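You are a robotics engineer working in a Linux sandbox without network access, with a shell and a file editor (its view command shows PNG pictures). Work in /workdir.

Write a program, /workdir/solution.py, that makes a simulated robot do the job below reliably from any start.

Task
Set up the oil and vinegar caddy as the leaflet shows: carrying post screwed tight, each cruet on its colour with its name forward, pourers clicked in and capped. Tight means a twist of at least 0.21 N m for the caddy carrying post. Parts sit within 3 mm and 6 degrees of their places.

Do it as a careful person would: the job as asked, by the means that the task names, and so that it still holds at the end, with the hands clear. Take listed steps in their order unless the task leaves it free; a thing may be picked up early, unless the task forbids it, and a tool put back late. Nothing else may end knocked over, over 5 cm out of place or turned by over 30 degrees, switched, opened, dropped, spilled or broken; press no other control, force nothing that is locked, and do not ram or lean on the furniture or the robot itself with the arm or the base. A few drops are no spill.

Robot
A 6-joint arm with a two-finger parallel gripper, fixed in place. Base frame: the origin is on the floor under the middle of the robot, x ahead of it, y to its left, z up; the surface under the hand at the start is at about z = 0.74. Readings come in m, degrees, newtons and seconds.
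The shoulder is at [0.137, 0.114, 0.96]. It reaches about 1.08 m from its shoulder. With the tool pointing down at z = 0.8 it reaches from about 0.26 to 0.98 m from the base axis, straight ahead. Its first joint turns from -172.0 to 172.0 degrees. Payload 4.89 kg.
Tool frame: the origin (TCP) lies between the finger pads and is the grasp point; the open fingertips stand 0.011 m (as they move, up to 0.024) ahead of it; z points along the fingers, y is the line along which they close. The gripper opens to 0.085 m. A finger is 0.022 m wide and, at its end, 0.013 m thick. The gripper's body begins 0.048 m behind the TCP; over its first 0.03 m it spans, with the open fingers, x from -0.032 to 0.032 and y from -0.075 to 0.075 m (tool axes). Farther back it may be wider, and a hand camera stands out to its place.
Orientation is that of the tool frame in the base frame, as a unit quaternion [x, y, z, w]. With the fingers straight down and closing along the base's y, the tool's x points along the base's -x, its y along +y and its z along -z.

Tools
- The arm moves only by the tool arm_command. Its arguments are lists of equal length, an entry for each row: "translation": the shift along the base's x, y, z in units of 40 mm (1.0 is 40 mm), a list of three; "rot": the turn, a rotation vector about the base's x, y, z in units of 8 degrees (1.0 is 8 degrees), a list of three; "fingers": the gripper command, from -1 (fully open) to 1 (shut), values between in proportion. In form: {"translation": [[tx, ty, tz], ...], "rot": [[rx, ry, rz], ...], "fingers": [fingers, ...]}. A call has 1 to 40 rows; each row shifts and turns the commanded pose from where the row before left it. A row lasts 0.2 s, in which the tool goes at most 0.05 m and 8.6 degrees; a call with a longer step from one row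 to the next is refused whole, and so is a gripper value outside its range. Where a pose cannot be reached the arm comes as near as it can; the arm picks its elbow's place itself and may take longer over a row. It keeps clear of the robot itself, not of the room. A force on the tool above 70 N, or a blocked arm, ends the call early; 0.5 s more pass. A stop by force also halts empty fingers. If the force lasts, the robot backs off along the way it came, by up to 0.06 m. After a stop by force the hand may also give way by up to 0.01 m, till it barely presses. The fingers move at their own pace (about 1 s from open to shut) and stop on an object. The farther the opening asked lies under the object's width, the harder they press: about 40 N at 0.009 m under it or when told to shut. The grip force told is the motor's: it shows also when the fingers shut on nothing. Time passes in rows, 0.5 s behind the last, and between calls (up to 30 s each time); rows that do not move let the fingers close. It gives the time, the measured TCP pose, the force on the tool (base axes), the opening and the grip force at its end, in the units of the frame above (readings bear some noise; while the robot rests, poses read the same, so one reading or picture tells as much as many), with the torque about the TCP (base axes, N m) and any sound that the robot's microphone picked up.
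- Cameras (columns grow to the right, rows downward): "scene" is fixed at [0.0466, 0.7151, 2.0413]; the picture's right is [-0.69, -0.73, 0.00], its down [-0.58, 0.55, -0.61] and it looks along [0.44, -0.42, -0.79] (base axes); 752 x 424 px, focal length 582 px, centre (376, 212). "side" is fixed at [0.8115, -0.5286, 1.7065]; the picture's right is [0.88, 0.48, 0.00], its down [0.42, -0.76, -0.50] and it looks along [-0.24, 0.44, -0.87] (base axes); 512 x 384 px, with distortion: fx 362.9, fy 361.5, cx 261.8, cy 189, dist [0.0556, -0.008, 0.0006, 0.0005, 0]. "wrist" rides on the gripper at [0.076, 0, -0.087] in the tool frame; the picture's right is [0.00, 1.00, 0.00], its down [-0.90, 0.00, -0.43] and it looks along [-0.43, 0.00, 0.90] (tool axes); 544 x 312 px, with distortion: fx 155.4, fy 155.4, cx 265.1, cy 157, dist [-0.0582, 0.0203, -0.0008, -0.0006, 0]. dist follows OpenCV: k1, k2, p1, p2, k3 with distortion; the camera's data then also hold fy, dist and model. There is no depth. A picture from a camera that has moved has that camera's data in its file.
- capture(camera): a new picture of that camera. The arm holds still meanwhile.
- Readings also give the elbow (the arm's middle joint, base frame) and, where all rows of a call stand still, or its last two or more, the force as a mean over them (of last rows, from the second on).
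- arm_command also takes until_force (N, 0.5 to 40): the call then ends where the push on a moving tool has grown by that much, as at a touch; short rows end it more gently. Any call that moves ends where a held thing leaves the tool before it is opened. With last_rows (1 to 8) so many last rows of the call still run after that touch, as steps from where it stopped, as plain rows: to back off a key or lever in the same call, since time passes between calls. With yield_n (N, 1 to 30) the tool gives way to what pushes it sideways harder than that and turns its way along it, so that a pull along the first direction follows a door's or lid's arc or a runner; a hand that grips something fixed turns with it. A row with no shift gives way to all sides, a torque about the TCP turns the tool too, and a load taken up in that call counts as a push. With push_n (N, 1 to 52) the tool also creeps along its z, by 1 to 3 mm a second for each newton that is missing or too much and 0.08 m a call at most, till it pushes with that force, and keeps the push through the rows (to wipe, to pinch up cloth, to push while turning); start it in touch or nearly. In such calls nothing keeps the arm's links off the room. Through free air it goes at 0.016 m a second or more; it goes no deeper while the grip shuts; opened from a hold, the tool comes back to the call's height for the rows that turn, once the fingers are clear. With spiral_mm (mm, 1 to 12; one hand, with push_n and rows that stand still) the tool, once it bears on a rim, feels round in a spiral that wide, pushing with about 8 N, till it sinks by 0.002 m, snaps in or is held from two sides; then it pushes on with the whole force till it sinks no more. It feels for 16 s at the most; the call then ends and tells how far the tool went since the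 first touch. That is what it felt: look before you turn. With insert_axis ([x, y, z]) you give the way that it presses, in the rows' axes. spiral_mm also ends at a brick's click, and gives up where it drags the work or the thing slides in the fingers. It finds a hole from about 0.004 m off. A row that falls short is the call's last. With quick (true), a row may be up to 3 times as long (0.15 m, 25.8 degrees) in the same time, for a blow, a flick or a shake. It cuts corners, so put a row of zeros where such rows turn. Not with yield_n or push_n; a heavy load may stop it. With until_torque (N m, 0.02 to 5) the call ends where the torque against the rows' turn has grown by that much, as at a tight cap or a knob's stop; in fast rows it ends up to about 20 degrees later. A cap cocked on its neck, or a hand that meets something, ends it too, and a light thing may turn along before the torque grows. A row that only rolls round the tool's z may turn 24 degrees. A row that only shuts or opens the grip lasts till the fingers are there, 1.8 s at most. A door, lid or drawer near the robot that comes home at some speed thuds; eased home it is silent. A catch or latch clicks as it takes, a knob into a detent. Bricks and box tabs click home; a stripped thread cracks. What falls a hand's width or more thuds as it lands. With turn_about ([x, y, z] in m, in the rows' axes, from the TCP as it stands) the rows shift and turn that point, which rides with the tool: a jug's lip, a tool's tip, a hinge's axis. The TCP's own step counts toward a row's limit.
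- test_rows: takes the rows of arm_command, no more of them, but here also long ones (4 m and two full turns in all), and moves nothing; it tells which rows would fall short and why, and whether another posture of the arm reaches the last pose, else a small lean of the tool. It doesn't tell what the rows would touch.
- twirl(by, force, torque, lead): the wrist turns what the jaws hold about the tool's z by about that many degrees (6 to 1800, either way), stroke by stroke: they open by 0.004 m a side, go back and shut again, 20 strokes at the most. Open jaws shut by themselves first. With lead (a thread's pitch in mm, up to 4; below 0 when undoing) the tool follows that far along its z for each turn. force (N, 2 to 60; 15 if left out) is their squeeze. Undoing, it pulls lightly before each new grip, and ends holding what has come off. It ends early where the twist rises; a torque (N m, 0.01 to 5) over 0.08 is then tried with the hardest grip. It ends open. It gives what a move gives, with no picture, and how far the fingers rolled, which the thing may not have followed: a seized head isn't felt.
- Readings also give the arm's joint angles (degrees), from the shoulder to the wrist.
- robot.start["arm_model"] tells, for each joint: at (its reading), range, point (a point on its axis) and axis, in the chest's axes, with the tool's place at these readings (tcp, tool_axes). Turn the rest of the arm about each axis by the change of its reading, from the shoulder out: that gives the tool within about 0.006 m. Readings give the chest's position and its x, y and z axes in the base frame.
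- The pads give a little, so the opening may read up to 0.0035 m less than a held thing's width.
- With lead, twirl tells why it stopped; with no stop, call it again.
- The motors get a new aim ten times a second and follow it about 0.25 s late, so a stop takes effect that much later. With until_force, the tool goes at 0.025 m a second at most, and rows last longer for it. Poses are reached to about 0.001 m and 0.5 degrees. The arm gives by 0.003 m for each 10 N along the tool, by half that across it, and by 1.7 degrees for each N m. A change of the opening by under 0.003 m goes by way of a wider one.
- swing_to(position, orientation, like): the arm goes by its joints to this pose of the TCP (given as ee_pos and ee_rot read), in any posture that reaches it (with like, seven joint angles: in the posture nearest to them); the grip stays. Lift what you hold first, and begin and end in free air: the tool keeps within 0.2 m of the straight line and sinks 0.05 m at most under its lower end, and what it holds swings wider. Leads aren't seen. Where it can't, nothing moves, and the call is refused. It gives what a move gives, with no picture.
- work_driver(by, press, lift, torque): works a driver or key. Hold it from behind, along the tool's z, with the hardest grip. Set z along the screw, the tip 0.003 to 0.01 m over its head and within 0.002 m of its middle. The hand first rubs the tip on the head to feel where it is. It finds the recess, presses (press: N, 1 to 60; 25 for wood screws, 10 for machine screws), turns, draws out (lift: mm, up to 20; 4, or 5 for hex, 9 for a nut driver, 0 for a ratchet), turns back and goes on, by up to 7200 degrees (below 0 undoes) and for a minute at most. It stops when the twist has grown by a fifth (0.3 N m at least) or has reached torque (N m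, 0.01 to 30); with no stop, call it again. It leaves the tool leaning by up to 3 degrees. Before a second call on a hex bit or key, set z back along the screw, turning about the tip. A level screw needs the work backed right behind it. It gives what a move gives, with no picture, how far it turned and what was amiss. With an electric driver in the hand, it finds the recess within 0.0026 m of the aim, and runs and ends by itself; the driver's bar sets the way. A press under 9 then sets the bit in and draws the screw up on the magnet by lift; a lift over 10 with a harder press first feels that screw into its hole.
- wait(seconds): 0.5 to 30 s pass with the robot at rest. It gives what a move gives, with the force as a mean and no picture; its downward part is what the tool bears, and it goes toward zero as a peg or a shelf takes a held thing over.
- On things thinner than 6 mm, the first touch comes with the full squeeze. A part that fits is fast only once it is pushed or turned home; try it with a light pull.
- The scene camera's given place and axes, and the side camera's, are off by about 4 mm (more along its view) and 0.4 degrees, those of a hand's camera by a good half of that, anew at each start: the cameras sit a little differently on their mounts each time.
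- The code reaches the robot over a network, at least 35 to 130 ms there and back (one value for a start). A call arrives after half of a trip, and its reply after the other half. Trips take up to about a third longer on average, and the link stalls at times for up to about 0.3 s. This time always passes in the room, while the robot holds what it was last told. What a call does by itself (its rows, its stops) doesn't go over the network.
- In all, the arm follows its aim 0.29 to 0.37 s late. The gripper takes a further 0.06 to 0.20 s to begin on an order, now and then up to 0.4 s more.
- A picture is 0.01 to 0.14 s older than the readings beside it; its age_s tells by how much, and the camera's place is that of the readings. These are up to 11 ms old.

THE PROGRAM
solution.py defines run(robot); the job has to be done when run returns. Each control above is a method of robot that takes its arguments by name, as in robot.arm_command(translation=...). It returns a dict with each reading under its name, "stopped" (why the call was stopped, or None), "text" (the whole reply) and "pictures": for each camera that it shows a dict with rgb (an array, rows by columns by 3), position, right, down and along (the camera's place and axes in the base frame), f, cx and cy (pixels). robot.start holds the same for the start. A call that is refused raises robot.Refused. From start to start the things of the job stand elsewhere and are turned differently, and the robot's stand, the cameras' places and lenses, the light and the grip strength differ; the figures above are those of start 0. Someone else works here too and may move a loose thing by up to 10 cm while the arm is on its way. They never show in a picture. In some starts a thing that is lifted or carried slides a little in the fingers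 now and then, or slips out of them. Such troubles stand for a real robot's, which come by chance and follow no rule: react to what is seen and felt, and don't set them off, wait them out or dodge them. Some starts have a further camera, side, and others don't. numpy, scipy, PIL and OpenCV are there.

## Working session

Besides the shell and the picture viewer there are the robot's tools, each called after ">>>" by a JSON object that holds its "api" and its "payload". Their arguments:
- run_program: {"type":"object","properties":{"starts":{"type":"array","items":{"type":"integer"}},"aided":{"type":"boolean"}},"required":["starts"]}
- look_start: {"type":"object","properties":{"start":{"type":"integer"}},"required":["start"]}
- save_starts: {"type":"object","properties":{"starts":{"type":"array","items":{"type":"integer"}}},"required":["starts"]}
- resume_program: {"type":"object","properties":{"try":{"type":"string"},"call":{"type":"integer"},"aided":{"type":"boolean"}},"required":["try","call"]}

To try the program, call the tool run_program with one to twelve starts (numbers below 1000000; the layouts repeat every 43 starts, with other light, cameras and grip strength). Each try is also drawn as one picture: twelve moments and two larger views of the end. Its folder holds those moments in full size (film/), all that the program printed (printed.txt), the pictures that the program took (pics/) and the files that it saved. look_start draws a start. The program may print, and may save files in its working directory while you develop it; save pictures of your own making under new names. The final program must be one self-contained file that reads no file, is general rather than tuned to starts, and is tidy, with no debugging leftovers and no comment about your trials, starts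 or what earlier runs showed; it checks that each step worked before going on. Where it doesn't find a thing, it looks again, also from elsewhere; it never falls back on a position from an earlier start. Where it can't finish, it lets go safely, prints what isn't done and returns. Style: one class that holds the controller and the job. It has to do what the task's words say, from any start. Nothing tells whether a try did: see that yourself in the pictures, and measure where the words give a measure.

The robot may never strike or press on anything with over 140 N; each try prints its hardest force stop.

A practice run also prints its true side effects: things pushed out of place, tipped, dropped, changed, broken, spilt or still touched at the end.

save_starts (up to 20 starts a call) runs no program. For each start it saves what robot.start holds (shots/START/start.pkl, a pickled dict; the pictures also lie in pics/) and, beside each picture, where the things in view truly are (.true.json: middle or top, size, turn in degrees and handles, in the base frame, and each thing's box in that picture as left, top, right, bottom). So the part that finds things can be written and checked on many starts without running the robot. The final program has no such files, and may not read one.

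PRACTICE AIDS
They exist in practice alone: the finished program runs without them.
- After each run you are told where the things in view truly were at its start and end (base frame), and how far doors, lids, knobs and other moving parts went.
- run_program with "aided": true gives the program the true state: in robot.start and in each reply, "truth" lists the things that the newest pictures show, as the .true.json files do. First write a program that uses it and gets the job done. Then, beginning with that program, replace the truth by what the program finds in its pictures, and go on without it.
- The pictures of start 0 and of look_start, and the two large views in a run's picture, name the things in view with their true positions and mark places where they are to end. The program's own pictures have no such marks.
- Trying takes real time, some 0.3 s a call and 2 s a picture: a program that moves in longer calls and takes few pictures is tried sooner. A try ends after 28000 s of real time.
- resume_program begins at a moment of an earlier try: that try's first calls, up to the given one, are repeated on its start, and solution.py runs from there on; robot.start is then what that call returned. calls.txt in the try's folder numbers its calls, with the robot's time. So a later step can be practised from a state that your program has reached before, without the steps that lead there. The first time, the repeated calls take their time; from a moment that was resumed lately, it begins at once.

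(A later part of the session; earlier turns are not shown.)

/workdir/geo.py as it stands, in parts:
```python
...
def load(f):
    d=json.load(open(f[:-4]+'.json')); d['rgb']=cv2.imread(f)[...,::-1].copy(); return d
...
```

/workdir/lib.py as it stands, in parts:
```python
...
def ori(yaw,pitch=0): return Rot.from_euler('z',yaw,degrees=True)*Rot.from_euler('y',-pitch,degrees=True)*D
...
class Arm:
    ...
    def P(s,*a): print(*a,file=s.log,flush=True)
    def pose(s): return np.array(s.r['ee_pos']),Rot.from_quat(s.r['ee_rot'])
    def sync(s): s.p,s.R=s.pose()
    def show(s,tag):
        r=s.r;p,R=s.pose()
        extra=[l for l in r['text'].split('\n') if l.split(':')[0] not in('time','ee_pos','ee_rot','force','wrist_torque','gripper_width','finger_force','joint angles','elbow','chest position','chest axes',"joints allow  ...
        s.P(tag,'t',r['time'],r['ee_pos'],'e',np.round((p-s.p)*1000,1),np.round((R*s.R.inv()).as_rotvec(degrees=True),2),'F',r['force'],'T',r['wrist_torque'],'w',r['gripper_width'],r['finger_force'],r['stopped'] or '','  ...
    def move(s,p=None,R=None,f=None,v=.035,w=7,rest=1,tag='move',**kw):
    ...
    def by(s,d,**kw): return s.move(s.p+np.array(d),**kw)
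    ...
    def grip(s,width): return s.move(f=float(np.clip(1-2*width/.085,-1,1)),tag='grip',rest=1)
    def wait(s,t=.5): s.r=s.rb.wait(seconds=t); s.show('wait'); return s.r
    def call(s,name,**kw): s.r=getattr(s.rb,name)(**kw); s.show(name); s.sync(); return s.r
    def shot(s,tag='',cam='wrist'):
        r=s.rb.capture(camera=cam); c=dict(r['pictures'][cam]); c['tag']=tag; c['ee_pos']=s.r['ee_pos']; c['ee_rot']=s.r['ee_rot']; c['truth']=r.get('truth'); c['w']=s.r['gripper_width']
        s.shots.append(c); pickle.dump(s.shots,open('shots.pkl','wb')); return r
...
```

```bash
cd /workdir; cat > solution.py <<'E'
import sys; sys.path.insert(0,'/workdir')
from lib import *
def run(robot):
    a=Arm(robot); out=[]
    a.move([.62,.05,1.0],D)
    def step(tag,t,w=(0,0,0),n=1,**kw):
        a.r=robot.arm_command(translation=[list(np.array(t)/40/n)]*n,rot=[list(np.array(w)/8/n)]*n,fingers=[-1]*n,**kw)
        a.p=a.p+np.array(t)/1000
        out.append((tag,(a.pose()[0]-a.p)*1000,a.pose()[0]*1000,a.r['joint angles']))
    for s in (.1,.25,.5,1,2,5):
        for i in range(14): step(f'z{s}',[0,0,-s])
    for s in (.1,.25,.5,1,2):
        for i in range(14): step(f'y{s}',[0,s,0])
    for i in range(14): step('alt.05',[.05*(-1)**i,0,0])
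    for i in range(14): step('alt.3',[.3*(-1)**i,0,0])
    for i in range(14): step('slow4/8',[0,0,4*(-1)**i],n=8)
    for i in range(14): step('slow4/20',[0,0,4*(-1)**i],n=20)
    for i in range(14): step('slow20/10',[0,0,20*(-1)**i],n=10)
    for i in range(14): step('rot',[0,0,0],[0,0,.5])
    pickle.dump(out,open('out.pkl','wb'))
E
```

```text
(no output)
```

>>> {"api": "run_program", "payload": {"starts": [0]}}

```text
start 0: the program ran to its end; ended at 309 s after 239 calls; force stops 0; side effects: none; picture: runs/008_start0/film.png
truly, at the start (base frame, m): cruet caddy base middle [0.544, 0.123, 0.776], turned 89.0 degrees; black caddy pillar middle [0.587, -0.096, 0.76], turned -129.0 degrees; black caddy pillar middle [0.818, -0.177, 0.76], turned -151.0 degrees; caddy guard rail middle [0.734, 0.207, 0.757], turned -91.0 degrees; green cruet middle [0.728, 0.55, 0.801], turned -105.0 degrees; white dust cap middle [0.529, -0.128, 0.754], turned -2.0 degrees; yellow cruet middle [0.545, 0.456, 0.801], turned 4.0 degrees; white dust cap middle [0.91, -0.321, 0.754], turned -85.0 degrees; blue cruet middle [0.647, 0.506, 0.801], turned 22.0 degrees; white dust cap middle [0.511, -0.248, 0.754], turned -173.0 degrees; red cruet middle [0.658, 0.349, 0.801], turned -5.0 degrees; white dust cap middle [0.689, -0.021, 0.754], turned 61.0 degrees; caddy carrying post middle [0.774, -0.234, 0.804], turned 161.0 degrees; steel pourer middle [0.569, -0.347, 0.764], turned -150.0 degrees; steel pourer middle [0.882, -0.232, 0.764], turned 109.0 degrees; steel pourer middle [0.65, -0.341, 0.764], turned -171.0 degrees
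truly, at the end (base frame, m): cruet caddy base middle [0.544, 0.123, 0.776], turned 89.0 degrees; black caddy pillar middle [0.587, -0.096, 0.76], turned -129.0 degrees; black caddy pillar middle [0.818, -0.177, 0.76], turned -151.0 degrees; caddy guard rail middle [0.734, 0.207, 0.757], turned -91.0 degrees; green cruet middle [0.728, 0.55, 0.801], turned -105.0 degrees; white dust cap middle [0.529, -0.128, 0.754], turned -2.0 degrees; yellow cruet middle [0.545, 0.456, 0.801], turned 4.0 degrees; white dust cap middle [0.91, -0.321, 0.754], turned -85.0 degrees; blue cruet middle [0.647, 0.506, 0.801], turned 22.0 degrees; white dust cap middle [0.511, -0.248, 0.754], turned -173.0 degrees; red cruet middle [0.658, 0.349, 0.801], turned -5.0 degrees; white dust cap middle [0.689, -0.021, 0.754], turned 61.0 degrees; caddy carrying post middle [0.774, -0.234, 0.804], turned 161.0 degrees; steel pourer middle [0.569, -0.347, 0.764], turned -150.0 degrees; steel pourer middle [0.882, -0.232, 0.764], turned 109.0 degrees; steel pourer middle [0.65, -0.341, 0.764], turned -171.0 degrees
```

```bash
cd /workdir; python3 -c "
import pickle,numpy as np,cv2
o=pickle.load(open('runs/008_start0/out.pkl','rb'))
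im=np.full((700,1700,3),255,np.uint8)
E=np.array([x[1] for x in o])
for k,col in enumerate([(0,0,255),(0,150,0),(255,0,0)]):
    y0=120+k*220
    for d in(-2,-1,0,1,2): cv2.line(im,(0,y0+d*45),(1700,y0+d*45),(200,200,200) if d else (0,0,0))
    pts=np.c_[np.arange(len(E))*7+10,y0-E[:,k]*45].astype(np.int32)
    cv2.polylines(im,[pts],False,col)
    for p in pts: cv2.circle(im,tuple(map(int,p)),2,col,-1)
for i in range(0,len(o),14): cv2.line(im,(i*7+6,0),(i*7+6,700),(180,180,180)); cv2.putText(im,o[i][0],(i*7+10,14),0,.5,(0,0,0))
cv2.imwrite('v/a.png',im)"
```

```text
(no output)
```

View /workdir/v/a.png

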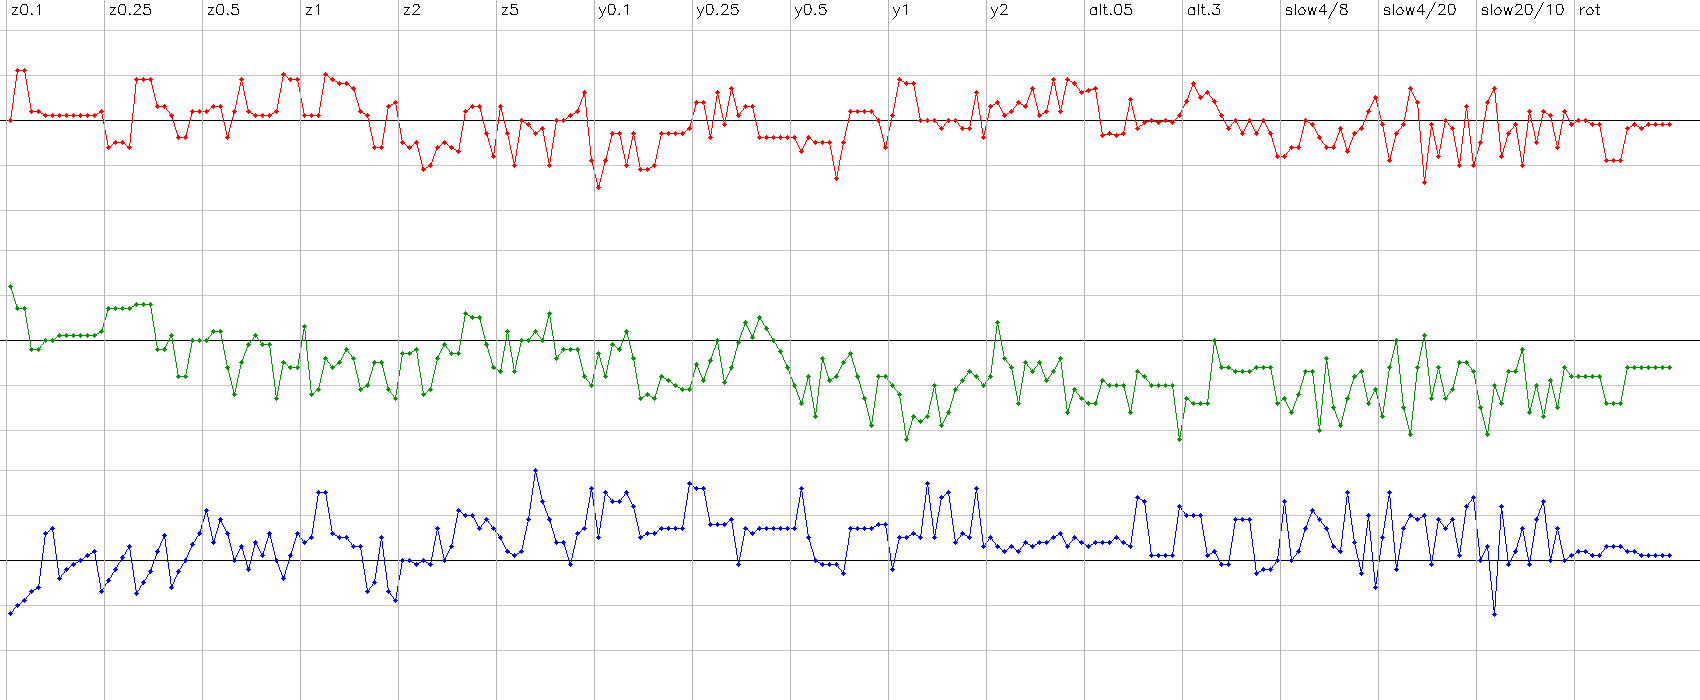

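```bash
cd /workdir; cat > ex.py <<'E'
from lib import *
OFF=np.array([-.0007,.0002])
class Ex(Arm):
    def truth(s,name=None):
        T=s.rb.capture(camera='scene').get('truth')
        return T if name is None else [t for t in T if name in t['name']]
    def tell(s,*names):
        for t in s.truth():
            if any(n in t['name'] for n in names): s.P('   ',t['name'],t['centre'],t['yaw'],t['tilt'],t['foot_top_z'])
    def base(s):
        b=s.truth('base')[0]; y=np.radians(b['yaw']+.4); return np.array(b['centre'][:2])+OFF,np.array([np.cos(y),np.sin(y)]),b['yaw']+.4
    def over(s,xy,yaw,z=.97,f=None):
        if s.p[2]<z: s.move([*s.p[:2],z],rest=0,tag='up')
        s.move([*xy,z],ori(yaw),rest=0,f=f,tag='over')
    def creep(s,p,**kw):
        s.move(np.array(p)+[0,0,.008],rest=0,tag='near'); s.move(p,v=.002,rest=0,tag='creep',**kw)
    def pick(s,xy,z,yaw,w,top=.97):
        xy=np.array(xy[:2])+OFF
        s.over(xy,yaw,top,f=max(-1,1-2*(w+.016)/.085)); s.creep([*xy,z]); s.grip(0); s.wait()
        p,R=s.pose(); d=R.inv().apply(np.r_[xy,.74]-p); d[1]=0; s.d=d; s.P('inhand',d)
    def tcp_for(s,xyz): return np.array(xyz)-s.R.apply(s.d)
    def spiral(s,push,mm=4,rows=3):
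        s.r=s.rb.arm_command(translation=[[0,0,0]]*rows,rot=[[0,0,0]]*rows,fingers=[s.f]*rows,push_n=push,spiral_mm=mm); s.show('spiral'); s.sync()
    def push(s,push,rows=3):
        s.r=s.rb.arm_command(translation=[[0,0,0]]*rows,rot=[[0,0,0]]*rows,fingers=[s.f]*rows,push_n=push); s.show('push'); s.sync()
    def foot(s): p,R=s.pose(); return p+R.apply(s.d)
E
cat > solution.py <<'E'
import sys; sys.path.insert(0,'/workdir')
from ex import *
def run(robot):
    a=Ex(robot)
    a.over([.63,.12],0)
    for w in (.085,.07,.055,.04,.025,.01,0):
        a.move([.635,.12,.772],f=1-2*w/.085,rest=3,R=ori(0)); a.move([.635,.12,.745],v=.001,until_force=3,rest=0,tag=f'touch {w}'); a.wait(); a.by([0,0,.012])
    for k,t in enumerate(a.truth('pillar')):
        B,e,yaw=a.base()
        a.pick(t['centre'],.776,0,.018); a.shot('held')
        g=B+e*.168*(1 if k else -1)
        a.over(g,0); a.creep(a.tcp_for([*g+[.002*k,0],.762+.018])); a.shot('above')
        a.move(a.tcp_for([*g+[.002*k,0],.759]),v=.001,until_force=4,rest=0,tag='insert'); a.P('foot',a.foot(),g)
        a.spiral(10); a.P('foot',a.foot(),g); a.wait()
        a.grip(.035); a.by([0,0,.06]); a.shot('done'); a.tell('base','pillar')
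    t=a.truth('rail')[0];B,e,yaw=a.base()
    a.pick(t['centre'],.769,t['yaw']+180,.058); a.by([0,0,.05]); a.shot('held')
    a.over(B,yaw); a.creep(a.tcp_for([*B,.762+.054-.014])); a.shot('above')
    a.move(a.tcp_for([*B,.792-.014]),v=.001,until_force=4,rest=0,tag='insert'); a.P('foot',a.foot(),B)
    a.spiral(10); a.P('foot',a.foot(),B); a.wait(); a.shot('in')
    a.grip(.075); a.by([0,0,.06]); a.shot('done'); a.tell('base','pillar','rail')
E
cat > lg.sh <<'E'
#!/bin/bash
grep -vE '^(up|over|near)' runs/$1/log.txt | sed -E 's/ e \[[^]]*\] \[[^]]*\]//; s/mean force: /mF/; s/ +/ /g' | cut -c1-${2:-330}
E
chmod +x lg.sh
```

```text
(no output)
```

>>> {"api": "run_program", "payload": {"starts": [0], "aided": true}}

```text
start 0: the program ran to its end; ended at 155 s after 93 calls; force stops 0; side effects: none; picture: runs/009_start0/film.png
truly, at the start (base frame, m): cruet caddy base middle [0.544, 0.123, 0.776], turned 89.0 degrees; black caddy pillar middle [0.587, -0.096, 0.76], turned -129.0 degrees; black caddy pillar middle [0.818, -0.177, 0.76], turned -151.0 degrees; caddy guard rail middle [0.734, 0.207, 0.757], turned -91.0 degrees; green cruet middle [0.728, 0.55, 0.801], turned -105.0 degrees; white dust cap middle [0.529, -0.128, 0.754], turned -2.0 degrees; yellow cruet middle [0.545, 0.456, 0.801], turned 4.0 degrees; white dust cap middle [0.91, -0.321, 0.754], turned -85.0 degrees; blue cruet middle [0.647, 0.506, 0.801], turned 22.0 degrees; white dust cap middle [0.511, -0.248, 0.754], turned -173.0 degrees; red cruet middle [0.658, 0.349, 0.801], turned -5.0 degrees; white dust cap middle [0.689, -0.021, 0.754], turned 61.0 degrees; caddy carrying post middle [0.774, -0.234, 0.804], turned 161.0 degrees; steel pourer middle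 [0.569, -0.347, 0.764], turned -150.0 degrees; steel pourer middle [0.882, -0.232, 0.764], turned 109.0 degrees; steel pourer middle [0.65, -0.341, 0.764], turned -171.0 degrees
truly, at the end (base frame, m): cruet caddy base middle [0.543, 0.121, 0.776], turned 89.0 degrees; black caddy pillar middle [0.541, -0.047, 0.782], turned -129.0 degrees; black caddy pillar middle [0.546, 0.289, 0.782], turned -150.0 degrees; caddy guard rail middle [0.543, 0.121, 0.798], turned -91.0 degrees; green cruet middle [0.728, 0.55, 0.801], turned -105.0 degrees; white dust cap middle [0.529, -0.128, 0.754], turned -2.0 degrees; yellow cruet middle [0.545, 0.456, 0.801], turned 4.0 degrees; white dust cap middle [0.91, -0.321, 0.754], turned -85.0 degrees; blue cruet middle [0.647, 0.506, 0.801], turned 22.0 degrees; white dust cap middle [0.511, -0.248, 0.754], turned -173.0 degrees; red cruet middle [0.658, 0.349, 0.801], turned -5.0 degrees; white dust cap middle [0.689, -0.021, 0.754], turned 61.0 degrees; caddy carrying post middle [0.774, -0.234, 0.804], turned 161.0 degrees; steel pourer middle [0.569, -0.347, 0.764], turned -150.0 degrees; steel pourer middle [0.882, -0.232, 0.764], turned 109.0 degrees; steel pourer middle [0.65, -0.341, 0.764], turned -171.0 degrees
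```

```bash
cd /workdir; ./lg.sh 009_start0 | grep -v '^move'
```

```text
touch 0.085 t 10.4 [0.6349, 0.1183, 0.7509] F [-0.2, -0.4, -0.5] T [-0.01, 0.0, 0.0] w 0.085 0.1 stopped in row 23: the force on the tool changed by as much as was asked; the commanded pose now lies on the row's line, as far along as the tool got stopped in row 23: the force on the tool changed by as much as was asked; the comma
wait t 11.4 [0.6349, 0.1183, 0.7509] F [0.0, 0.0, 1.5] T [-0.02, 0.03, 0.02] w 0.085 0.3 mF[0.08, 0.07, 0.22]
touch 0.07 t 17.9 [0.6353, 0.1208, 0.7562] F [0.7, -0.8, 0.4] T [0.01, 0.03, -0.01] w 0.0704 0.1 stopped in row 17: the force on the tool changed by as much as was asked; the commanded pose now lies on the row's line, as far along as the tool got stopped in row 17: the force on the tool changed by as much as was asked; the comma
wait t 18.9 [0.6353, 0.1208, 0.7562] F [-0.3, 0.2, 1.2] T [-0.02, 0.03, 0.0] w 0.0704 0.1 mF[0.15, 0.39, 0.86]
touch 0.055 t 25.1 [0.6341, 0.1194, 0.7598] F [0.1, 0.6, 0.1] T [-0.01, 0.01, -0.02] w 0.0552 0.0 stopped in row 15: the force on the tool changed by as much as was asked; the commanded pose now lies on the row's line, as far along as the tool got stopped in row 15: the force on the tool changed by as much as was asked; the comm
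wait t 26.1 [0.634, 0.1194, 0.7598] F [-0.2, -0.5, -0.8] T [-0.07, 0.0, -0.01] w 0.0552 0.1 mF[-0.15, -0.02, -0.05]
touch 0.04 t 31.7 [0.6359, 0.1201, 0.7625] F [-0.8, 0.8, -0.3] T [-0.01, 0.01, 0.0] w 0.0403 0.1 stopped in row 12: the force on the tool changed by as much as was asked; the commanded pose now lies on the row's line, as far along as the tool got stopped in row 12: the force on the tool changed by as much as was asked; the comma
wait t 32.8 [0.6359, 0.1201, 0.7625] F [0.1, 0.3, -0.5] T [-0.02, 0.02, -0.02] w 0.0403 0.2 mF[-0.18, 0.11, 0.31]
touch 0.025 t 38.0 [0.635, 0.12, 0.7638] F [0.1, -0.5, -0.5] T [0.02, 0.02, -0.02] w 0.0251 0.1 stopped in row 10: the force on the tool changed by as much as was asked; the commanded pose now lies on the row's line, as far along as the tool got stopped in row 10: the force on the tool changed by as much as was asked; the comman
wait t 39.0 [0.635, 0.12, 0.7638] F [-0.3, 0.9, 0.0] T [0.04, -0.02, 0.01] w 0.0251 0.2 mF[0.32, 0.13, 0.06]
touch 0.01 t 44.4 [0.6356, 0.1211, 0.7642] F [0.2, 0.9, 0.1] T [-0.01, -0.02, -0.02] w 0.0103 0.0 stopped in row 11: the force on the tool changed by as much as was asked; the commanded pose now lies on the row's line, as far along as the tool got stopped in row 11: the force on the tool changed by as much as was asked; the comm
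wait t 45.5 [0.6356, 0.1211, 0.7642] F [-0.7, -0.2, -0.4] T [0.01, 0.0, 0.01] w 0.0103 0.0 mF[0.29, -0.05, 0.09]
touch 0 t 50.7 [0.6338, 0.1197, 0.7639] F [0.3, -0.1, 0.0] T [0.0, 0.01, 0.06] w 0.0 28.9 stopped in row 11: the force on the tool changed by as much as was asked; the commanded pose now lies on the row's line, as far along as the tool got stopped in row 11: the force on the tool changed by as much as was asked; the commanded po
wait t 51.7 [0.6337, 0.1187, 0.764] F [-0.4, -0.2, 0.0] T [-0.01, 0.01, 0.0] w 0.0 29.6 mF[-0.23, 0.21, -0.15]
creep t 60.4 [0.5862, -0.0952, 0.7759] F [-0.9, 0.2, -0.3] T [0.01, 0.01, -0.01] w 0.0342 0.0 
grip t 62.1 [0.5862, -0.0952, 0.776] F [1.0, 0.1, 0.7] T [-0.03, -0.02, 0.02] w 0.0175 40.0 mF[0.12, -0.03, -0.01]
wait t 63.1 [0.5862, -0.0952, 0.776] F [-0.4, -0.2, 0.8] T [-0.03, -0.01, 0.0] w 0.0175 39.3 mF[0.04, -0.05, -0.04]
inhand [-1.0e-04 0.0e+00 3.6e-02]
creep t 69.6 [0.542, -0.0447, 0.8152] F [1.1, 0.4, -0.1] T [0.02, -0.01, -0.01] w 0.0175 39.6 
insert t 74.4 [0.5417, -0.0454, 0.7979] F [0.5, 0.8, -0.8] T [0.0, 0.02, 0.01] w 0.0175 39.7 stopped in row 21: the force on the tool changed by as much as was asked; the commanded pose now lies on the row's line, as far along as the tool got stopped in row 21: the force on the tool changed by as much as was asked; the commanded
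foot [ 0.5418 -0.0454 0.7619] [ 0.54154074 -0.04479079]
spiral t 80.8 [0.5394, -0.0459, 0.798] F [-1.0, 0.2, 0.7] T [-0.02, -0.03, -0.04] w 0.0175 39.8 stopped in row 3: it sank and bears again, or is held from two sides; the commanded pose is now the measured one mF[-0.83, 0.99, 7.49] | the tool went since the first touch: [-0.0023, -0.0005, 0.0] | stopped in row 3: it sank and bear
foot [ 0.53985984 -0.04575545 0.76200309] [ 0.54154074 -0.04479079]
wait t 81.8 [0.5396, -0.0457, 0.798] F [0.1, -0.3, 0.2] T [0.01, 0.02, -0.03] w 0.0175 39.6 mF[-0.31, -0.35, 0.4]
grip t 83.4 [0.5396, -0.0457, 0.7981] F [0.6, -0.5, -0.3] T [0.03, 0.03, 0.01] w 0.0356 0.0 mF[-0.23, -0.26, -0.17]
 cruet caddy base [0.543, 0.122, 0.776] 89.0 0 [0.74, 0.812]
 black caddy pillar [0.541, -0.046, 0.782] -129.0 0 [0.762, 0.802]
 black caddy pillar [0.818, -0.177, 0.76] -151.0 0 [0.74, 0.78]
creep t 92.4 [0.8181, -0.1758, 0.7756] F [-0.1, 0.4, 0.0] T [-0.01, 0.01, -0.01] w 0.0337 0.0 
grip t 94.0 [0.8181, -0.1758, 0.7757] F [0.2, 0.2, 0.7] T [-0.02, 0.01, 0.04] w 0.0181 39.6 mF[-0.15, -0.07, 0.05]
wait t 95.1 [0.8181, -0.1758, 0.7757] F [0.3, 0.4, 0.4] T [0.01, 0.0, -0.03] w 0.0181 39.8 mF[0.12, 0.35, 0.24]
inhand [0.00094472 0. 0.03569844]
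creep t 104.3 [0.5468, 0.2907, 0.8152] F [-0.1, 0.4, -0.5] T [0.01, -0.02, -0.01] w 0.0181 39.9 
insert t 108.9 [0.5464, 0.2907, 0.7978] F [-0.2, -0.7, 0.2] T [-0.01, -0.01, 0.0] w 0.0181 39.5 stopped in row 20: the force on the tool changed by as much as was asked; the commanded pose now lies on the row's line, as far along as the tool got stopped in row 20: the force on the tool changed by as much as was asked; the comman
foot [0.54559815 0.29062685 0.76209814] [0.54405926 0.29019079]
spiral t 114.3 [0.5459, 0.2893, 0.7977] F [0.1, 0.0, 1.1] T [-0.03, -0.02, 0.03] w 0.0181 39.5 stopped in row 3: it sank and bears again, or is held from two sides; the commanded pose is now the measured one mF[-0.76, -0.31, 7.59] | the tool went since the first touch: [-0.0007, -0.0014, 0.0] | stopped in row 3: it sank and bear
foot [0.54524032 0.2895824 0.76199627] [0.54405926 0.29019079]
wait t 115.3 [0.5461, 0.2896, 0.7977] F [-0.6, -0.3, 0.4] T [0.01, 0.03, 0.02] w 0.0181 39.5 mF[-0.4, 0.11, 0.31]
grip t 117.0 [0.5461, 0.2896, 0.7977] F [-0.2, -0.9, -0.6] T [-0.01, 0.01, 0.01] w 0.0348 0.0 mF[-0.28, 0.0, 0.05]
 cruet caddy base [0.543, 0.122, 0.776] 89.0 0 [0.74, 0.812]
 black caddy pillar [0.541, -0.046, 0.782] -129.0 0 [0.762, 0.802]
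 black caddy pillar [0.546, 0.29, 0.782] -151.0 0 [0.762, 0.802]
creep t 126.8 [0.734, 0.2071, 0.7686] F [0.8, 0.7, 0.7] T [-0.02, 0.0, -0.02] w 0.0749 0.1 
grip t 128.5 [0.7339, 0.2072, 0.7688] F [0.2, 0.0, 0.0] T [0.02, -0.02, -0.01] w 0.058 39.1 mF[-0.23, 0.07, 0.11]
wait t 129.5 [0.7339, 0.2071, 0.7688] F [0.2, 0.6, -0.1] T [0.05, -0.02, 0.01] w 0.058 39.4 mF[-0.12, 0.17, -0.05]
inhand [-0.00013041 0. 0.02879703]
creep t 137.6 [0.5423, 0.1227, 0.8305] F [0.0, 0.3, -0.2] T [-0.01, 0.03, 0.0] w 0.058 39.1 
insert t 141.8 [0.5429, 0.1229, 0.8161] F [0.2, -0.3, 0.2] T [0.07, -0.01, -0.02] w 0.058 39.0 stopped in row 18: the force on the tool changed by as much as was asked; the commanded pose now lies on the row's line, as far along as the tool got stopped in row 18: the force on the tool changed by as much as was asked; the command
foot [0.54290145 0.12311187 0.78730345] [0.5423 0.1222]
spiral t 151.0 [0.543, 0.1212, 0.8088] F [-0.3, -0.9, 0.7] T [0.01, -0.01, -0.04] w 0.058 39.6 stopped in row 3: it sank and bears again, or is held from two sides; the commanded pose is now the measured one mF[-0.96, -0.68, 6.75] | the tool went since the first touch: [0.0004, -0.0016, -0.0041] | stopped in row 3: it sank and b
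foot [0.54291634 0.12067924 0.78000751] [0.5423 0.1222]
wait t 152.0 [0.5429, 0.1214, 0.8088] F [0.2, -0.7, -0.6] T [0.03, -0.02, -0.04] w 0.058 39.8 mF[0.47, -0.32, -0.09]
grip t 153.6 [0.5429, 0.1214, 0.8088] F [1.1, -0.1, 0.0] T [-0.01, 0.02, -0.01] w 0.0753 0.1 mF[0.01, 0.14, -0.04]
 cruet caddy base [0.543, 0.121, 0.776] 89.0 0 [0.74, 0.812]
 black caddy pillar [0.541, -0.047, 0.782] -129.0 0 [0.762, 0.802]
 black caddy pillar [0.546, 0.289, 0.782] -150.0 0 [0.762, 0.802]
 caddy guard rail [0.543, 0.121, 0.798] -91.0 0 [0.794, 0.801]
```

```bash
cd /workdir; python3 - <<'E'
s=open('lib.py').read()
s=s.replace("r['stopped'] or '',' | '.join(extra)[:400])","' | '.join(extra).split('; the commanded')[0][:500])")
open('lib.py','w').write(s)
E
cat > solution.py <<'E'
import sys; sys.path.insert(0,'/workdir')
from ex import *
def run(robot):
    a=Ex(robot); a.f=-.7
    t=a.truth('post')[0];B,e,yaw=a.base()
    a.pick(t['centre'],.74+.124,0,.030,top=1.0); a.by([0,0,.05]); a.shot('held')
    a.over(B,0,1.03); a.creep(a.tcp_for([*B,.816])); a.shot('above')
    a.move(a.tcp_for([*B,.795]),v=.001,until_force=4,rest=0,tag='insert'); a.P('foot',a.foot(),B)
    a.spiral(10); a.P('foot',a.foot(),B); a.wait(); a.shot('in'); a.tell('base','post')
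    for i in range(3):
        a.call('twirl',by=360,lead=1.5,force=15); a.P(a.r.keys()); a.tell('base','post')
    a.call('twirl',by=1800,lead=1.5,force=15,torque=.3); a.tell('base','post')
    a.shot('done')
E
```

```text
(no output)
```

>>> {"api": "resume_program", "payload": {"try": "009_start0", "call": 93, "aided": true}}

```text
start 0: the program ran to its end; ended at 316 s after 29 calls; force stops 0; side effects: none; picture: runs/010_start0/film.png
truly, at the start (base frame, m): cruet caddy base middle [0.544, 0.123, 0.776], turned 89.0 degrees; black caddy pillar middle [0.587, -0.096, 0.76], turned -129.0 degrees; black caddy pillar middle [0.818, -0.177, 0.76], turned -151.0 degrees; caddy guard rail middle [0.734, 0.207, 0.757], turned -91.0 degrees; green cruet middle [0.728, 0.55, 0.801], turned -105.0 degrees; white dust cap middle [0.529, -0.128, 0.754], turned -2.0 degrees; yellow cruet middle [0.545, 0.456, 0.801], turned 4.0 degrees; white dust cap middle [0.91, -0.321, 0.754], turned -85.0 degrees; blue cruet middle [0.647, 0.506, 0.801], turned 22.0 degrees; white dust cap middle [0.511, -0.248, 0.754], turned -173.0 degrees; red cruet middle [0.658, 0.349, 0.801], turned -5.0 degrees; white dust cap middle [0.689, -0.021, 0.754], turned 61.0 degrees; caddy carrying post middle [0.774, -0.234, 0.804], turned 161.0 degrees; steel pourer middle [0.569, -0.347, 0.764], turned -150.0 degrees; steel pourer middle [0.882, -0.232, 0.764], turned 109.0 degrees; steel pourer middle [0.65, -0.341, 0.764], turned -171.0 degrees
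truly, at the end (base frame, m): cruet caddy base middle [0.542, 0.119, 0.776], turned 89.0 degrees; black caddy pillar middle [0.54, -0.049, 0.782], turned -127.0 degrees; black caddy pillar middle [0.545, 0.287, 0.782], turned -151.0 degrees; caddy guard rail middle [0.542, 0.12, 0.798], turned -91.0 degrees; green cruet middle [0.728, 0.55, 0.801], turned -105.0 degrees; white dust cap middle [0.529, -0.128, 0.754], turned -2.0 degrees; yellow cruet middle [0.545, 0.456, 0.801], turned 4.0 degrees; white dust cap middle [0.91, -0.321, 0.754], turned -85.0 degrees; blue cruet middle [0.647, 0.506, 0.801], turned 22.0 degrees; white dust cap middle [0.511, -0.248, 0.754], turned -173.0 degrees; red cruet middle [0.658, 0.349, 0.801], turned -5.0 degrees; white dust cap middle [0.689, -0.021, 0.754], turned 61.0 degrees; caddy carrying post middle [0.542, 0.119, 0.866], turned 143.0 degrees; steel pourer middle [0.569, -0.347, 0.764], turned -150.0 degrees; steel pourer middle [0.882, -0.232, 0.764], turned 109.0 degrees; steel pourer middle [0.65, -0.341, 0.764], turned -171.0 degrees
```

```bash
cd /workdir; ./lg.sh $(ls runs | tail -1) 600 | grep -v '^move'
```

```text
creep t 161.3 [0.775, -0.2342, 0.8661] F [0.2, 0.3, 0.1] T [0.04, -0.02, 0.01] w 0.0464 0.1 
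grip t 162.9 [0.775, -0.2341, 0.8656] F [-0.5, -0.5, 0.0] T [-0.02, 0.02, 0.01] w 0.03 39.4 mF[0.05, -0.05, 0.05]
wait t 164.0 [0.775, -0.2342, 0.8656] F [0.1, 1.1, 0.5] T [0.03, -0.03, -0.01] w 0.03 40.0 mF[-0.2, 0.06, 0.08]
inhand [0.00119759 0. 0.12560634]
creep t 173.0 [0.5439, 0.1199, 0.9447] F [-0.4, -1.7, -0.5] T [-0.01, -0.01, -0.03] w 0.03 39.9 
insert t 176.6 [0.544, 0.1195, 0.9309] F [-2.6, -0.2, 0.4] T [0.01, 0.01, 0.04] w 0.03 39.9 stopped in row 15: the force on the tool changed by as much as was asked
foot [0.5425512 0.11924879 0.80529655] [0.5423 0.1202]
spiral t 183.2 [0.5433, 0.1186, 0.9309] F [-0.6, -1.5, 0.8] T [-0.03, 0.05, 0.0] w 0.03 40.2 mF[-1.4, 0.97, 7.14] | the tool went since the first touch: [-0.0005, -0.0009, -0.0001] | stopped in row 3: it sank and bears again, or is held from two sides
foot [0.54260484 0.11910243 0.80529088] [0.5423 0.1202]
wait t 184.2 [0.5433, 0.1186, 0.9309] F [-0.3, -0.8, -0.6] T [-0.05, 0.04, -0.02] w 0.03 40.4 mF[-0.69, -0.75, 0.18]
 cruet caddy base [0.542, 0.119, 0.776] 89.0 0 [0.74, 0.812]
 caddy carrying post [0.542, 0.119, 0.87] 161.0 0 [0.805, 0.934]
twirl t 214.1 [0.5424, 0.1184, 0.9303] F [0.2, -0.3, 0.2] T [0.01, -0.05, -0.01] w 0.0445 0.0 mF[-0.13, 0.23, -0.05] | fingers rolled: 360.0 | strokes: 4
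dict_keys(['stopped', 'text', 'time', 'ee_pos', 'ee_rot', 'force', 'mean force', 'wrist_torque', 'gripper_width', 'finger_force', 'joint angles', 'elbow', 'chest position', 'chest axes', 'fingers rolled', 'strokes', 'truth', 'pictures'])
 cruet caddy base [0.542, 0.119, 0.776] 89.0 0 [0.74, 0.812]
 caddy carrying post [0.542, 0.119, 0.869] 162.0 0 [0.804, 0.933]
twirl t 244.9 [0.5429, 0.1181, 0.93] F [0.0, 0.0, -0.5] T [-0.02, 0.02, 0.01] w 0.0445 0.1 mF[-0.2, 0.15, 0.08] | fingers rolled: 360.0 | strokes: 4
dict_keys(['stopped', 'text', 'time', 'ee_pos', 'ee_rot', 'force', 'mean force', 'wrist_torque', 'gripper_width', 'finger_force', 'joint angles', 'elbow', 'chest position', 'chest axes', 'fingers rolled', 'strokes', 'truth', 'pictures'])
 cruet caddy base [0.542, 0.119, 0.776] 89.0 0 [0.74, 0.812]
 caddy carrying post [0.542, 0.119, 0.868] 162.0 0 [0.803, 0.932]
twirl t 276.6 [0.5419, 0.1184, 0.9297] F [0.4, 1.1, 0.4] T [-0.04, -0.02, 0.0] w 0.0445 0.0 mF[0.05, 0.08, 0.01] | fingers rolled: 360.0 | strokes: 4
dict_keys(['stopped', 'text', 'time', 'ee_pos', 'ee_rot', 'force', 'mean force', 'wrist_torque', 'gripper_width', 'finger_force', 'joint angles', 'elbow', 'chest position', 'chest axes', 'fingers rolled', 'strokes', 'truth', 'pictures'])
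 cruet caddy base [0.542, 0.119, 0.776] 89.0 0 [0.74, 0.812]
 caddy carrying post [0.542, 0.119, 0.867] 163.0 0 [0.802, 0.931]
twirl t 316.2 [0.5426, 0.1183, 0.9289] F [0.6, -0.1, 0.5] T [-0.02, -0.03, -0.02] w 0.0445 0.1 mF[-0.1, -0.21, 0.03] | fingers rolled: 378.0 | strokes: 5 | stopped: the twist at the wrist rose to the torque asked for
 cruet caddy base [0.542, 0.119, 0.776] 89.0 0 [0.74, 0.812]
 caddy carrying post [0.542, 0.119, 0.866] 143.0 0 [0.801, 0.93]
```

```bash
cd /workdir; tail -3 runs/010_start0/calls.txt; cat > solution.py <<'E'
import sys; sys.path.insert(0,'/workdir')
from ex import *
def run(robot):
    a=Ex(robot); a.f=0
    a.grip(0); a.wait()
    def turn(deg,**kw):
        a.r=robot.arm_command(translation=[[0,0,0]]*3,rot=[[0,0,-deg/8]]+[[0,0,0]]*2,fingers=[1]*3,**kw); a.sync()
        a.P('turn',round(Rot.from_matrix(a.R.as_matrix()@D.inv().as_matrix()).as_rotvec(degrees=True)[2],1),a.r['wrist_torque'],a.r.get('mean force'),a.r['stopped'] or '',[l for l in a.r['text'].split('\n') if 'sound' in l or 'hear' in l])
    for i in range(12): turn(1)
    a.tell('base','post')
    for i in range(8): turn(3,push_n=30)
    a.tell('base','post')
    for i in range(10): turn(6,push_n=40)
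    a.tell('base','post')
E
```

```text
120 316.2 s twirl
121 316.2 s capture
122 316.3 s capture
```

>>> {"api": "resume_program", "payload": {"try": "010_start0", "call": 122, "aided": true}}

```text
start 0: the program ran to its end; ended at 356 s after 35 calls; force stops 0; side effects: cruet handle is still touched; picture: runs/011_start0/film.png
truly, at the start (base frame, m): cruet caddy base middle [0.544, 0.123, 0.776], turned 89.0 degrees; black caddy pillar middle [0.587, -0.096, 0.76], turned -129.0 degrees; black caddy pillar middle [0.818, -0.177, 0.76], turned -151.0 degrees; caddy guard rail middle [0.734, 0.207, 0.757], turned -91.0 degrees; green cruet middle [0.728, 0.55, 0.801], turned -105.0 degrees; white dust cap middle [0.529, -0.128, 0.754], turned -2.0 degrees; yellow cruet middle [0.545, 0.456, 0.801], turned 4.0 degrees; white dust cap middle [0.91, -0.321, 0.754], turned -85.0 degrees; blue cruet middle [0.647, 0.506, 0.801], turned 22.0 degrees; white dust cap middle [0.511, -0.248, 0.754], turned -173.0 degrees; red cruet middle [0.658, 0.349, 0.801], turned -5.0 degrees; white dust cap middle [0.689, -0.021, 0.754], turned 61.0 degrees; caddy carrying post middle [0.774, -0.234, 0.804], turned 161.0 degrees; steel pourer middle [0.569, -0.347, 0.764], turned -150.0 degrees; steel pourer middle [0.882, -0.232, 0.764], turned 109.0 degrees; steel pourer middle [0.65, -0.341, 0.764], turned -171.0 degrees
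truly, at the end (base frame, m): cruet caddy base middle [0.543, 0.119, 0.776], turned 89.0 degrees; black caddy pillar middle [0.54, -0.049, 0.782], turned -127.0 degrees; black caddy pillar middle [0.545, 0.287, 0.782], turned -151.0 degrees; caddy guard rail middle [0.542, 0.12, 0.798], turned -91.0 degrees; green cruet middle [0.728, 0.55, 0.801], turned -105.0 degrees; white dust cap middle [0.529, -0.128, 0.754], turned -2.0 degrees; yellow cruet middle [0.545, 0.456, 0.801], turned 4.0 degrees; white dust cap middle [0.91, -0.321, 0.754], turned -85.0 degrees; blue cruet middle [0.647, 0.506, 0.801], turned 22.0 degrees; white dust cap middle [0.511, -0.248, 0.754], turned -173.0 degrees; red cruet middle [0.658, 0.349, 0.801], turned -5.0 degrees; white dust cap middle [0.689, -0.021, 0.754], turned 61.0 degrees; caddy carrying post middle [0.543, 0.119, 0.866], turned 133.0 degrees; steel pourer middle [0.569, -0.347, 0.764], turned -150.0 degrees; steel pourer middle [0.882, -0.232, 0.764], turned 109.0 degrees; steel pourer middle [0.65, -0.341, 0.764], turned -171.0 degrees
```

```bash
cd /workdir; ./lg.sh $(ls runs | tail -1) 200 | grep -v '^move'
```

```text
grip t 316.4 [0.5433, 0.1189, 0.9296] F [0.5, 0.7, 0.4] T [-0.02, -0.01, 0.03] w 0.0298 39.8 mF[-0.14, 0.04, 0.23]
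wait t 317.5 [0.5433, 0.1189, 0.9296] F [0.0, 0.0, -0.9] T [-0.04, -0.01, 0.01] w 0.0298 39.7 mF[0.04, 0.03, 0.15]
turn 32.0 [0.0, -0.04, 0.28] [2.39, 2.05, 0.13] []
turn 31.0 [0.0, 0.06, 0.23] [0.29, 0.12, 0.11] []
turn 30.0 [0.04, 0.01, 0.3] [0.44, -0.07, -0.02] []
turn 29.0 [-0.03, -0.01, 0.32] [2.29, 0.03, 0.4] []
turn 28.2 [0.05, -0.03, 0.33] [2.63, 1.23, -0.11] []
turn 27.1 [0.03, -0.01, 0.31] [2.2, 1.93, 0.13] []
turn 26.0 [0.23, 0.09, 0.26] [1.6, -0.41, 0.18] []
turn 25.0 [0.06, -0.01, 0.27] [1.96, 1.98, 0.14] []
turn 23.9 [0.18, 0.19, 0.3] [-2.11, 1.7, 0.68] []
turn 23.2 [0.15, 0.15, 0.36] [-2.4, 2.34, 0.43] []
turn 22.3 [0.13, 0.15, 0.3] [-1.03, 0.3, 0.34] []
turn 21.2 [0.05, 0.06, 0.28] [-2.37, 1.83, 0.32] []
 cruet caddy base [0.543, 0.119, 0.776] 89.0 0 [0.74, 0.812]
 caddy carrying post [0.543, 0.119, 0.866] 138.0 0 [0.801, 0.93]
turn 17.5 [0.09, 0.14, -0.05] [-6.83, 2.15, 24.08] []
turn 14.7 [0.03, 0.19, 0.06] [-7.1, 0.8, 27.42] []
turn 11.9 [0.02, 0.12, 0.2] [-5.23, 1.05, 27.24] []
turn 9.2 [0.0, 0.11, 0.33] [-5.59, 1.89, 27.58] []
turn 5.6 [-0.01, 0.04, 0.07] [-4.37, 2.08, 26.44] []
turn 2.6 [-0.05, 0.17, 0.12] [-4.52, 2.01, 27.45] []
turn -0.2 [-0.08, 0.08, 0.13] [-4.54, 1.85, 27.49] []
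turn -3.4 [-0.02, 0.08, 0.05] [-1.76, -0.19, 27.18] []
 cruet caddy base [0.543, 0.119, 0.776] 89.0 0 [0.74, 0.812]
 caddy carrying post [0.543, 0.119, 0.866] 137.0 0 [0.801, 0.93]
turn -9.5 [-0.08, 0.1, 0.03] [-2.65, 0.09, 30.06] []
turn -15.3 [-0.09, 0.12, 0.09] [-2.33, -0.15, 29.92] []
turn -21.6 [0.05, 0.03, 0.05] [-0.32, -1.98, 25.02] []
turn -27.5 [-0.01, 0.01, 0.01] [0.25, -1.54, 22.87] []
turn -32.9 [0.0, 0.11, 0.25] [-3.41, -3.06, 36.53] []
turn -38.7 [0.11, 0.07, 0.31] [-3.47, -3.11, 38.13] []
turn -45.2 [0.19, 0.07, 0.37] [-5.5, -5.31, 38.31] []
turn -50.9 [0.17, 0.01, 0.29] [-6.01, -5.23, 38.35] []
turn -56.6 [0.19, -0.02, 0.44] [-6.37, -5.41, 37.95] []
turn -62.3 [0.28, -0.18, 0.57] [-9.03, -7.48, 40.4] []
 cruet caddy base [0.543, 0.119, 0.776] 89.0 0 [0.74, 0.812]
 caddy carrying post [0.543, 0.119, 0.866] 133.0 0 [0.801, 0.93]
```

```bash
cd /workdir; cat > solution.py <<'E'
import sys; sys.path.insert(0,'/workdir')
from ex import *
def run(robot):
    a=Ex(robot); a.f=0
    a.by([0,0,.08])
    for name,s,off in (('yellow',-.06,0),('green',-.127,.002)):
        t=a.truth(name)[0];B,e,yaw=a.base()
        py=yaw+0   # camera away from the post
        gy=(py-(yaw-t['yaw'])+180)%360-180
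        a.pick(t['centre'],.74+.127,gy,.025,top=1.0); a.by([0,0,.05]); a.shot('held')
        g=B+s*e
        a.over(g,(gy+py)/2,1.09); a.over(g,py,1.09); a.creep(a.tcp_for([*g+[off,0],.806])); a.shot('above')
        a.move(a.tcp_for([*g+[off,0],.759]),v=.002,until_force=4,rest=0,tag='insert'); a.P('foot',a.foot(),g)
        a.spiral(10); a.P('foot',a.foot(),g); a.wait(); a.grip(.04); a.by([0,0,.06]); a.shot('in'); a.tell('base',name)
    for k,(name,off) in enumerate((('yellow',0),('green',.002))):
        t=a.truth('pourer')[k]; c=a.truth(name)[0]; g=np.array(c['centre'][:2])+OFF
        a.over(a.p[:2],0,1.05)
        a.pick(t['centre'],.74+.0385,0,.024,top=1.05); a.by([0,0,.05]); a.shot('held')
        a.over(g,py,1.03); a.creep(a.tcp_for([*g+[off,0],.888])); a.shot('above')
        a.move(a.tcp_for([*g+[off,0],.868]),v=.001,until_force=4,rest=0,tag='insert'); a.P('foot',a.foot(),g); a.tell('pourer')
        if k==0:
            for F in (8,12,18,25):
                a.move(a.tcp_for([*g,.86]),v=.001,until_force=F,rest=0,tag=f'press{F}'); a.P('foot',a.foot(),g)
        else:
            a.spiral(20); a.P('foot',a.foot(),g)
        a.wait(); a.shot('in'); a.tell('pourer')
        for i in range(3): a.by([0,0,.001],rest=2,tag='pull')
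        a.grip(.04); a.by([0,0,.06]); a.shot('in'); a.tell('pourer',name)
        t=a.truth('dust cap')[k]
        a.over(a.p[:2],0,1.05)
        a.pick(t['centre'],.74+.032,0,.016,top=1.05); a.by([0,0,.05]); a.shot('held')
        a.over(g,py,1.03); a.creep(a.tcp_for([*g+[off,0],.923])); a.shot('above')
        a.move(a.tcp_for([*g+[off,0],.89]),v=.001,until_force=4,rest=0,tag='insert'); a.P('foot',a.foot(),g)
        a.spiral(12); a.P('foot',a.foot(),g)
        for i in range(3): a.by([0,0,.001],rest=2,tag='pull')
        a.grip(.04); a.by([0,0,.06]); a.shot('in'); a.tell('dust cap',name)
E
```

```text
(no output)
```

>>> {"api": "resume_program", "payload": {"try": "010_start0", "call": 122, "aided": true}}

```text
start 0: the program ran to its end; ended at 633 s after 155 calls; force stops 1, the hardest at 70 N; side effects: none; picture: runs/012_start0/film.png
truly, at the start (base frame, m): cruet caddy base middle [0.544, 0.123, 0.776], turned 89.0 degrees; black caddy pillar middle [0.587, -0.096, 0.76], turned -129.0 degrees; black caddy pillar middle [0.818, -0.177, 0.76], turned -151.0 degrees; caddy guard rail middle [0.734, 0.207, 0.757], turned -91.0 degrees; green cruet middle [0.728, 0.55, 0.801], turned -105.0 degrees; white dust cap middle [0.529, -0.128, 0.754], turned -2.0 degrees; yellow cruet middle [0.545, 0.456, 0.801], turned 4.0 degrees; white dust cap middle [0.91, -0.321, 0.754], turned -85.0 degrees; blue cruet middle [0.647, 0.506, 0.801], turned 22.0 degrees; white dust cap middle [0.511, -0.248, 0.754], turned -173.0 degrees; red cruet middle [0.658, 0.349, 0.801], turned -5.0 degrees; white dust cap middle [0.689, -0.021, 0.754], turned 61.0 degrees; caddy carrying post middle [0.774, -0.234, 0.804], turned 161.0 degrees;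 steel pourer middle [0.569, -0.347, 0.764], turned -150.0 degrees; steel pourer middle [0.882, -0.232, 0.764], turned 109.0 degrees; steel pourer middle [0.65, -0.341, 0.764], turned -171.0 degrees
truly, at the end (base frame, m): cruet caddy base middle [0.543, 0.119, 0.776], turned 89.0 degrees; black caddy pillar middle [0.54, -0.049, 0.782], turned -127.0 degrees; black caddy pillar middle [0.545, 0.287, 0.782], turned -151.0 degrees; caddy guard rail middle [0.542, 0.12, 0.798], turned -91.0 degrees; green cruet middle [0.729, 0.551, 0.801], turned -105.0 degrees; white dust cap middle [0.542, 0.06, 0.88], turned 102.0 degrees; yellow cruet middle [0.542, 0.06, 0.823], turned 93.0 degrees; white dust cap middle [0.91, -0.321, 0.754], turned -85.0 degrees; blue cruet middle [0.65, 0.504, 0.801], turned 7.0 degrees; white dust cap middle [0.511, -0.248, 0.754], turned -173.0 degrees; red cruet middle [0.658, 0.349, 0.801], turned -1.0 degrees; white dust cap middle [0.689, -0.021, 0.754], turned 61.0 degrees; caddy carrying post middle [0.543, 0.119, 0.866], turned 144.0 degrees; steel pourer middle [0.569, -0.347, 0.764], turned -150.0 degrees; steel pourer middle [0.729, 0.551, 0.873], turned -159.0 degrees; steel pourer middle [0.65, -0.341, 0.764], turned -171.0 degrees
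```

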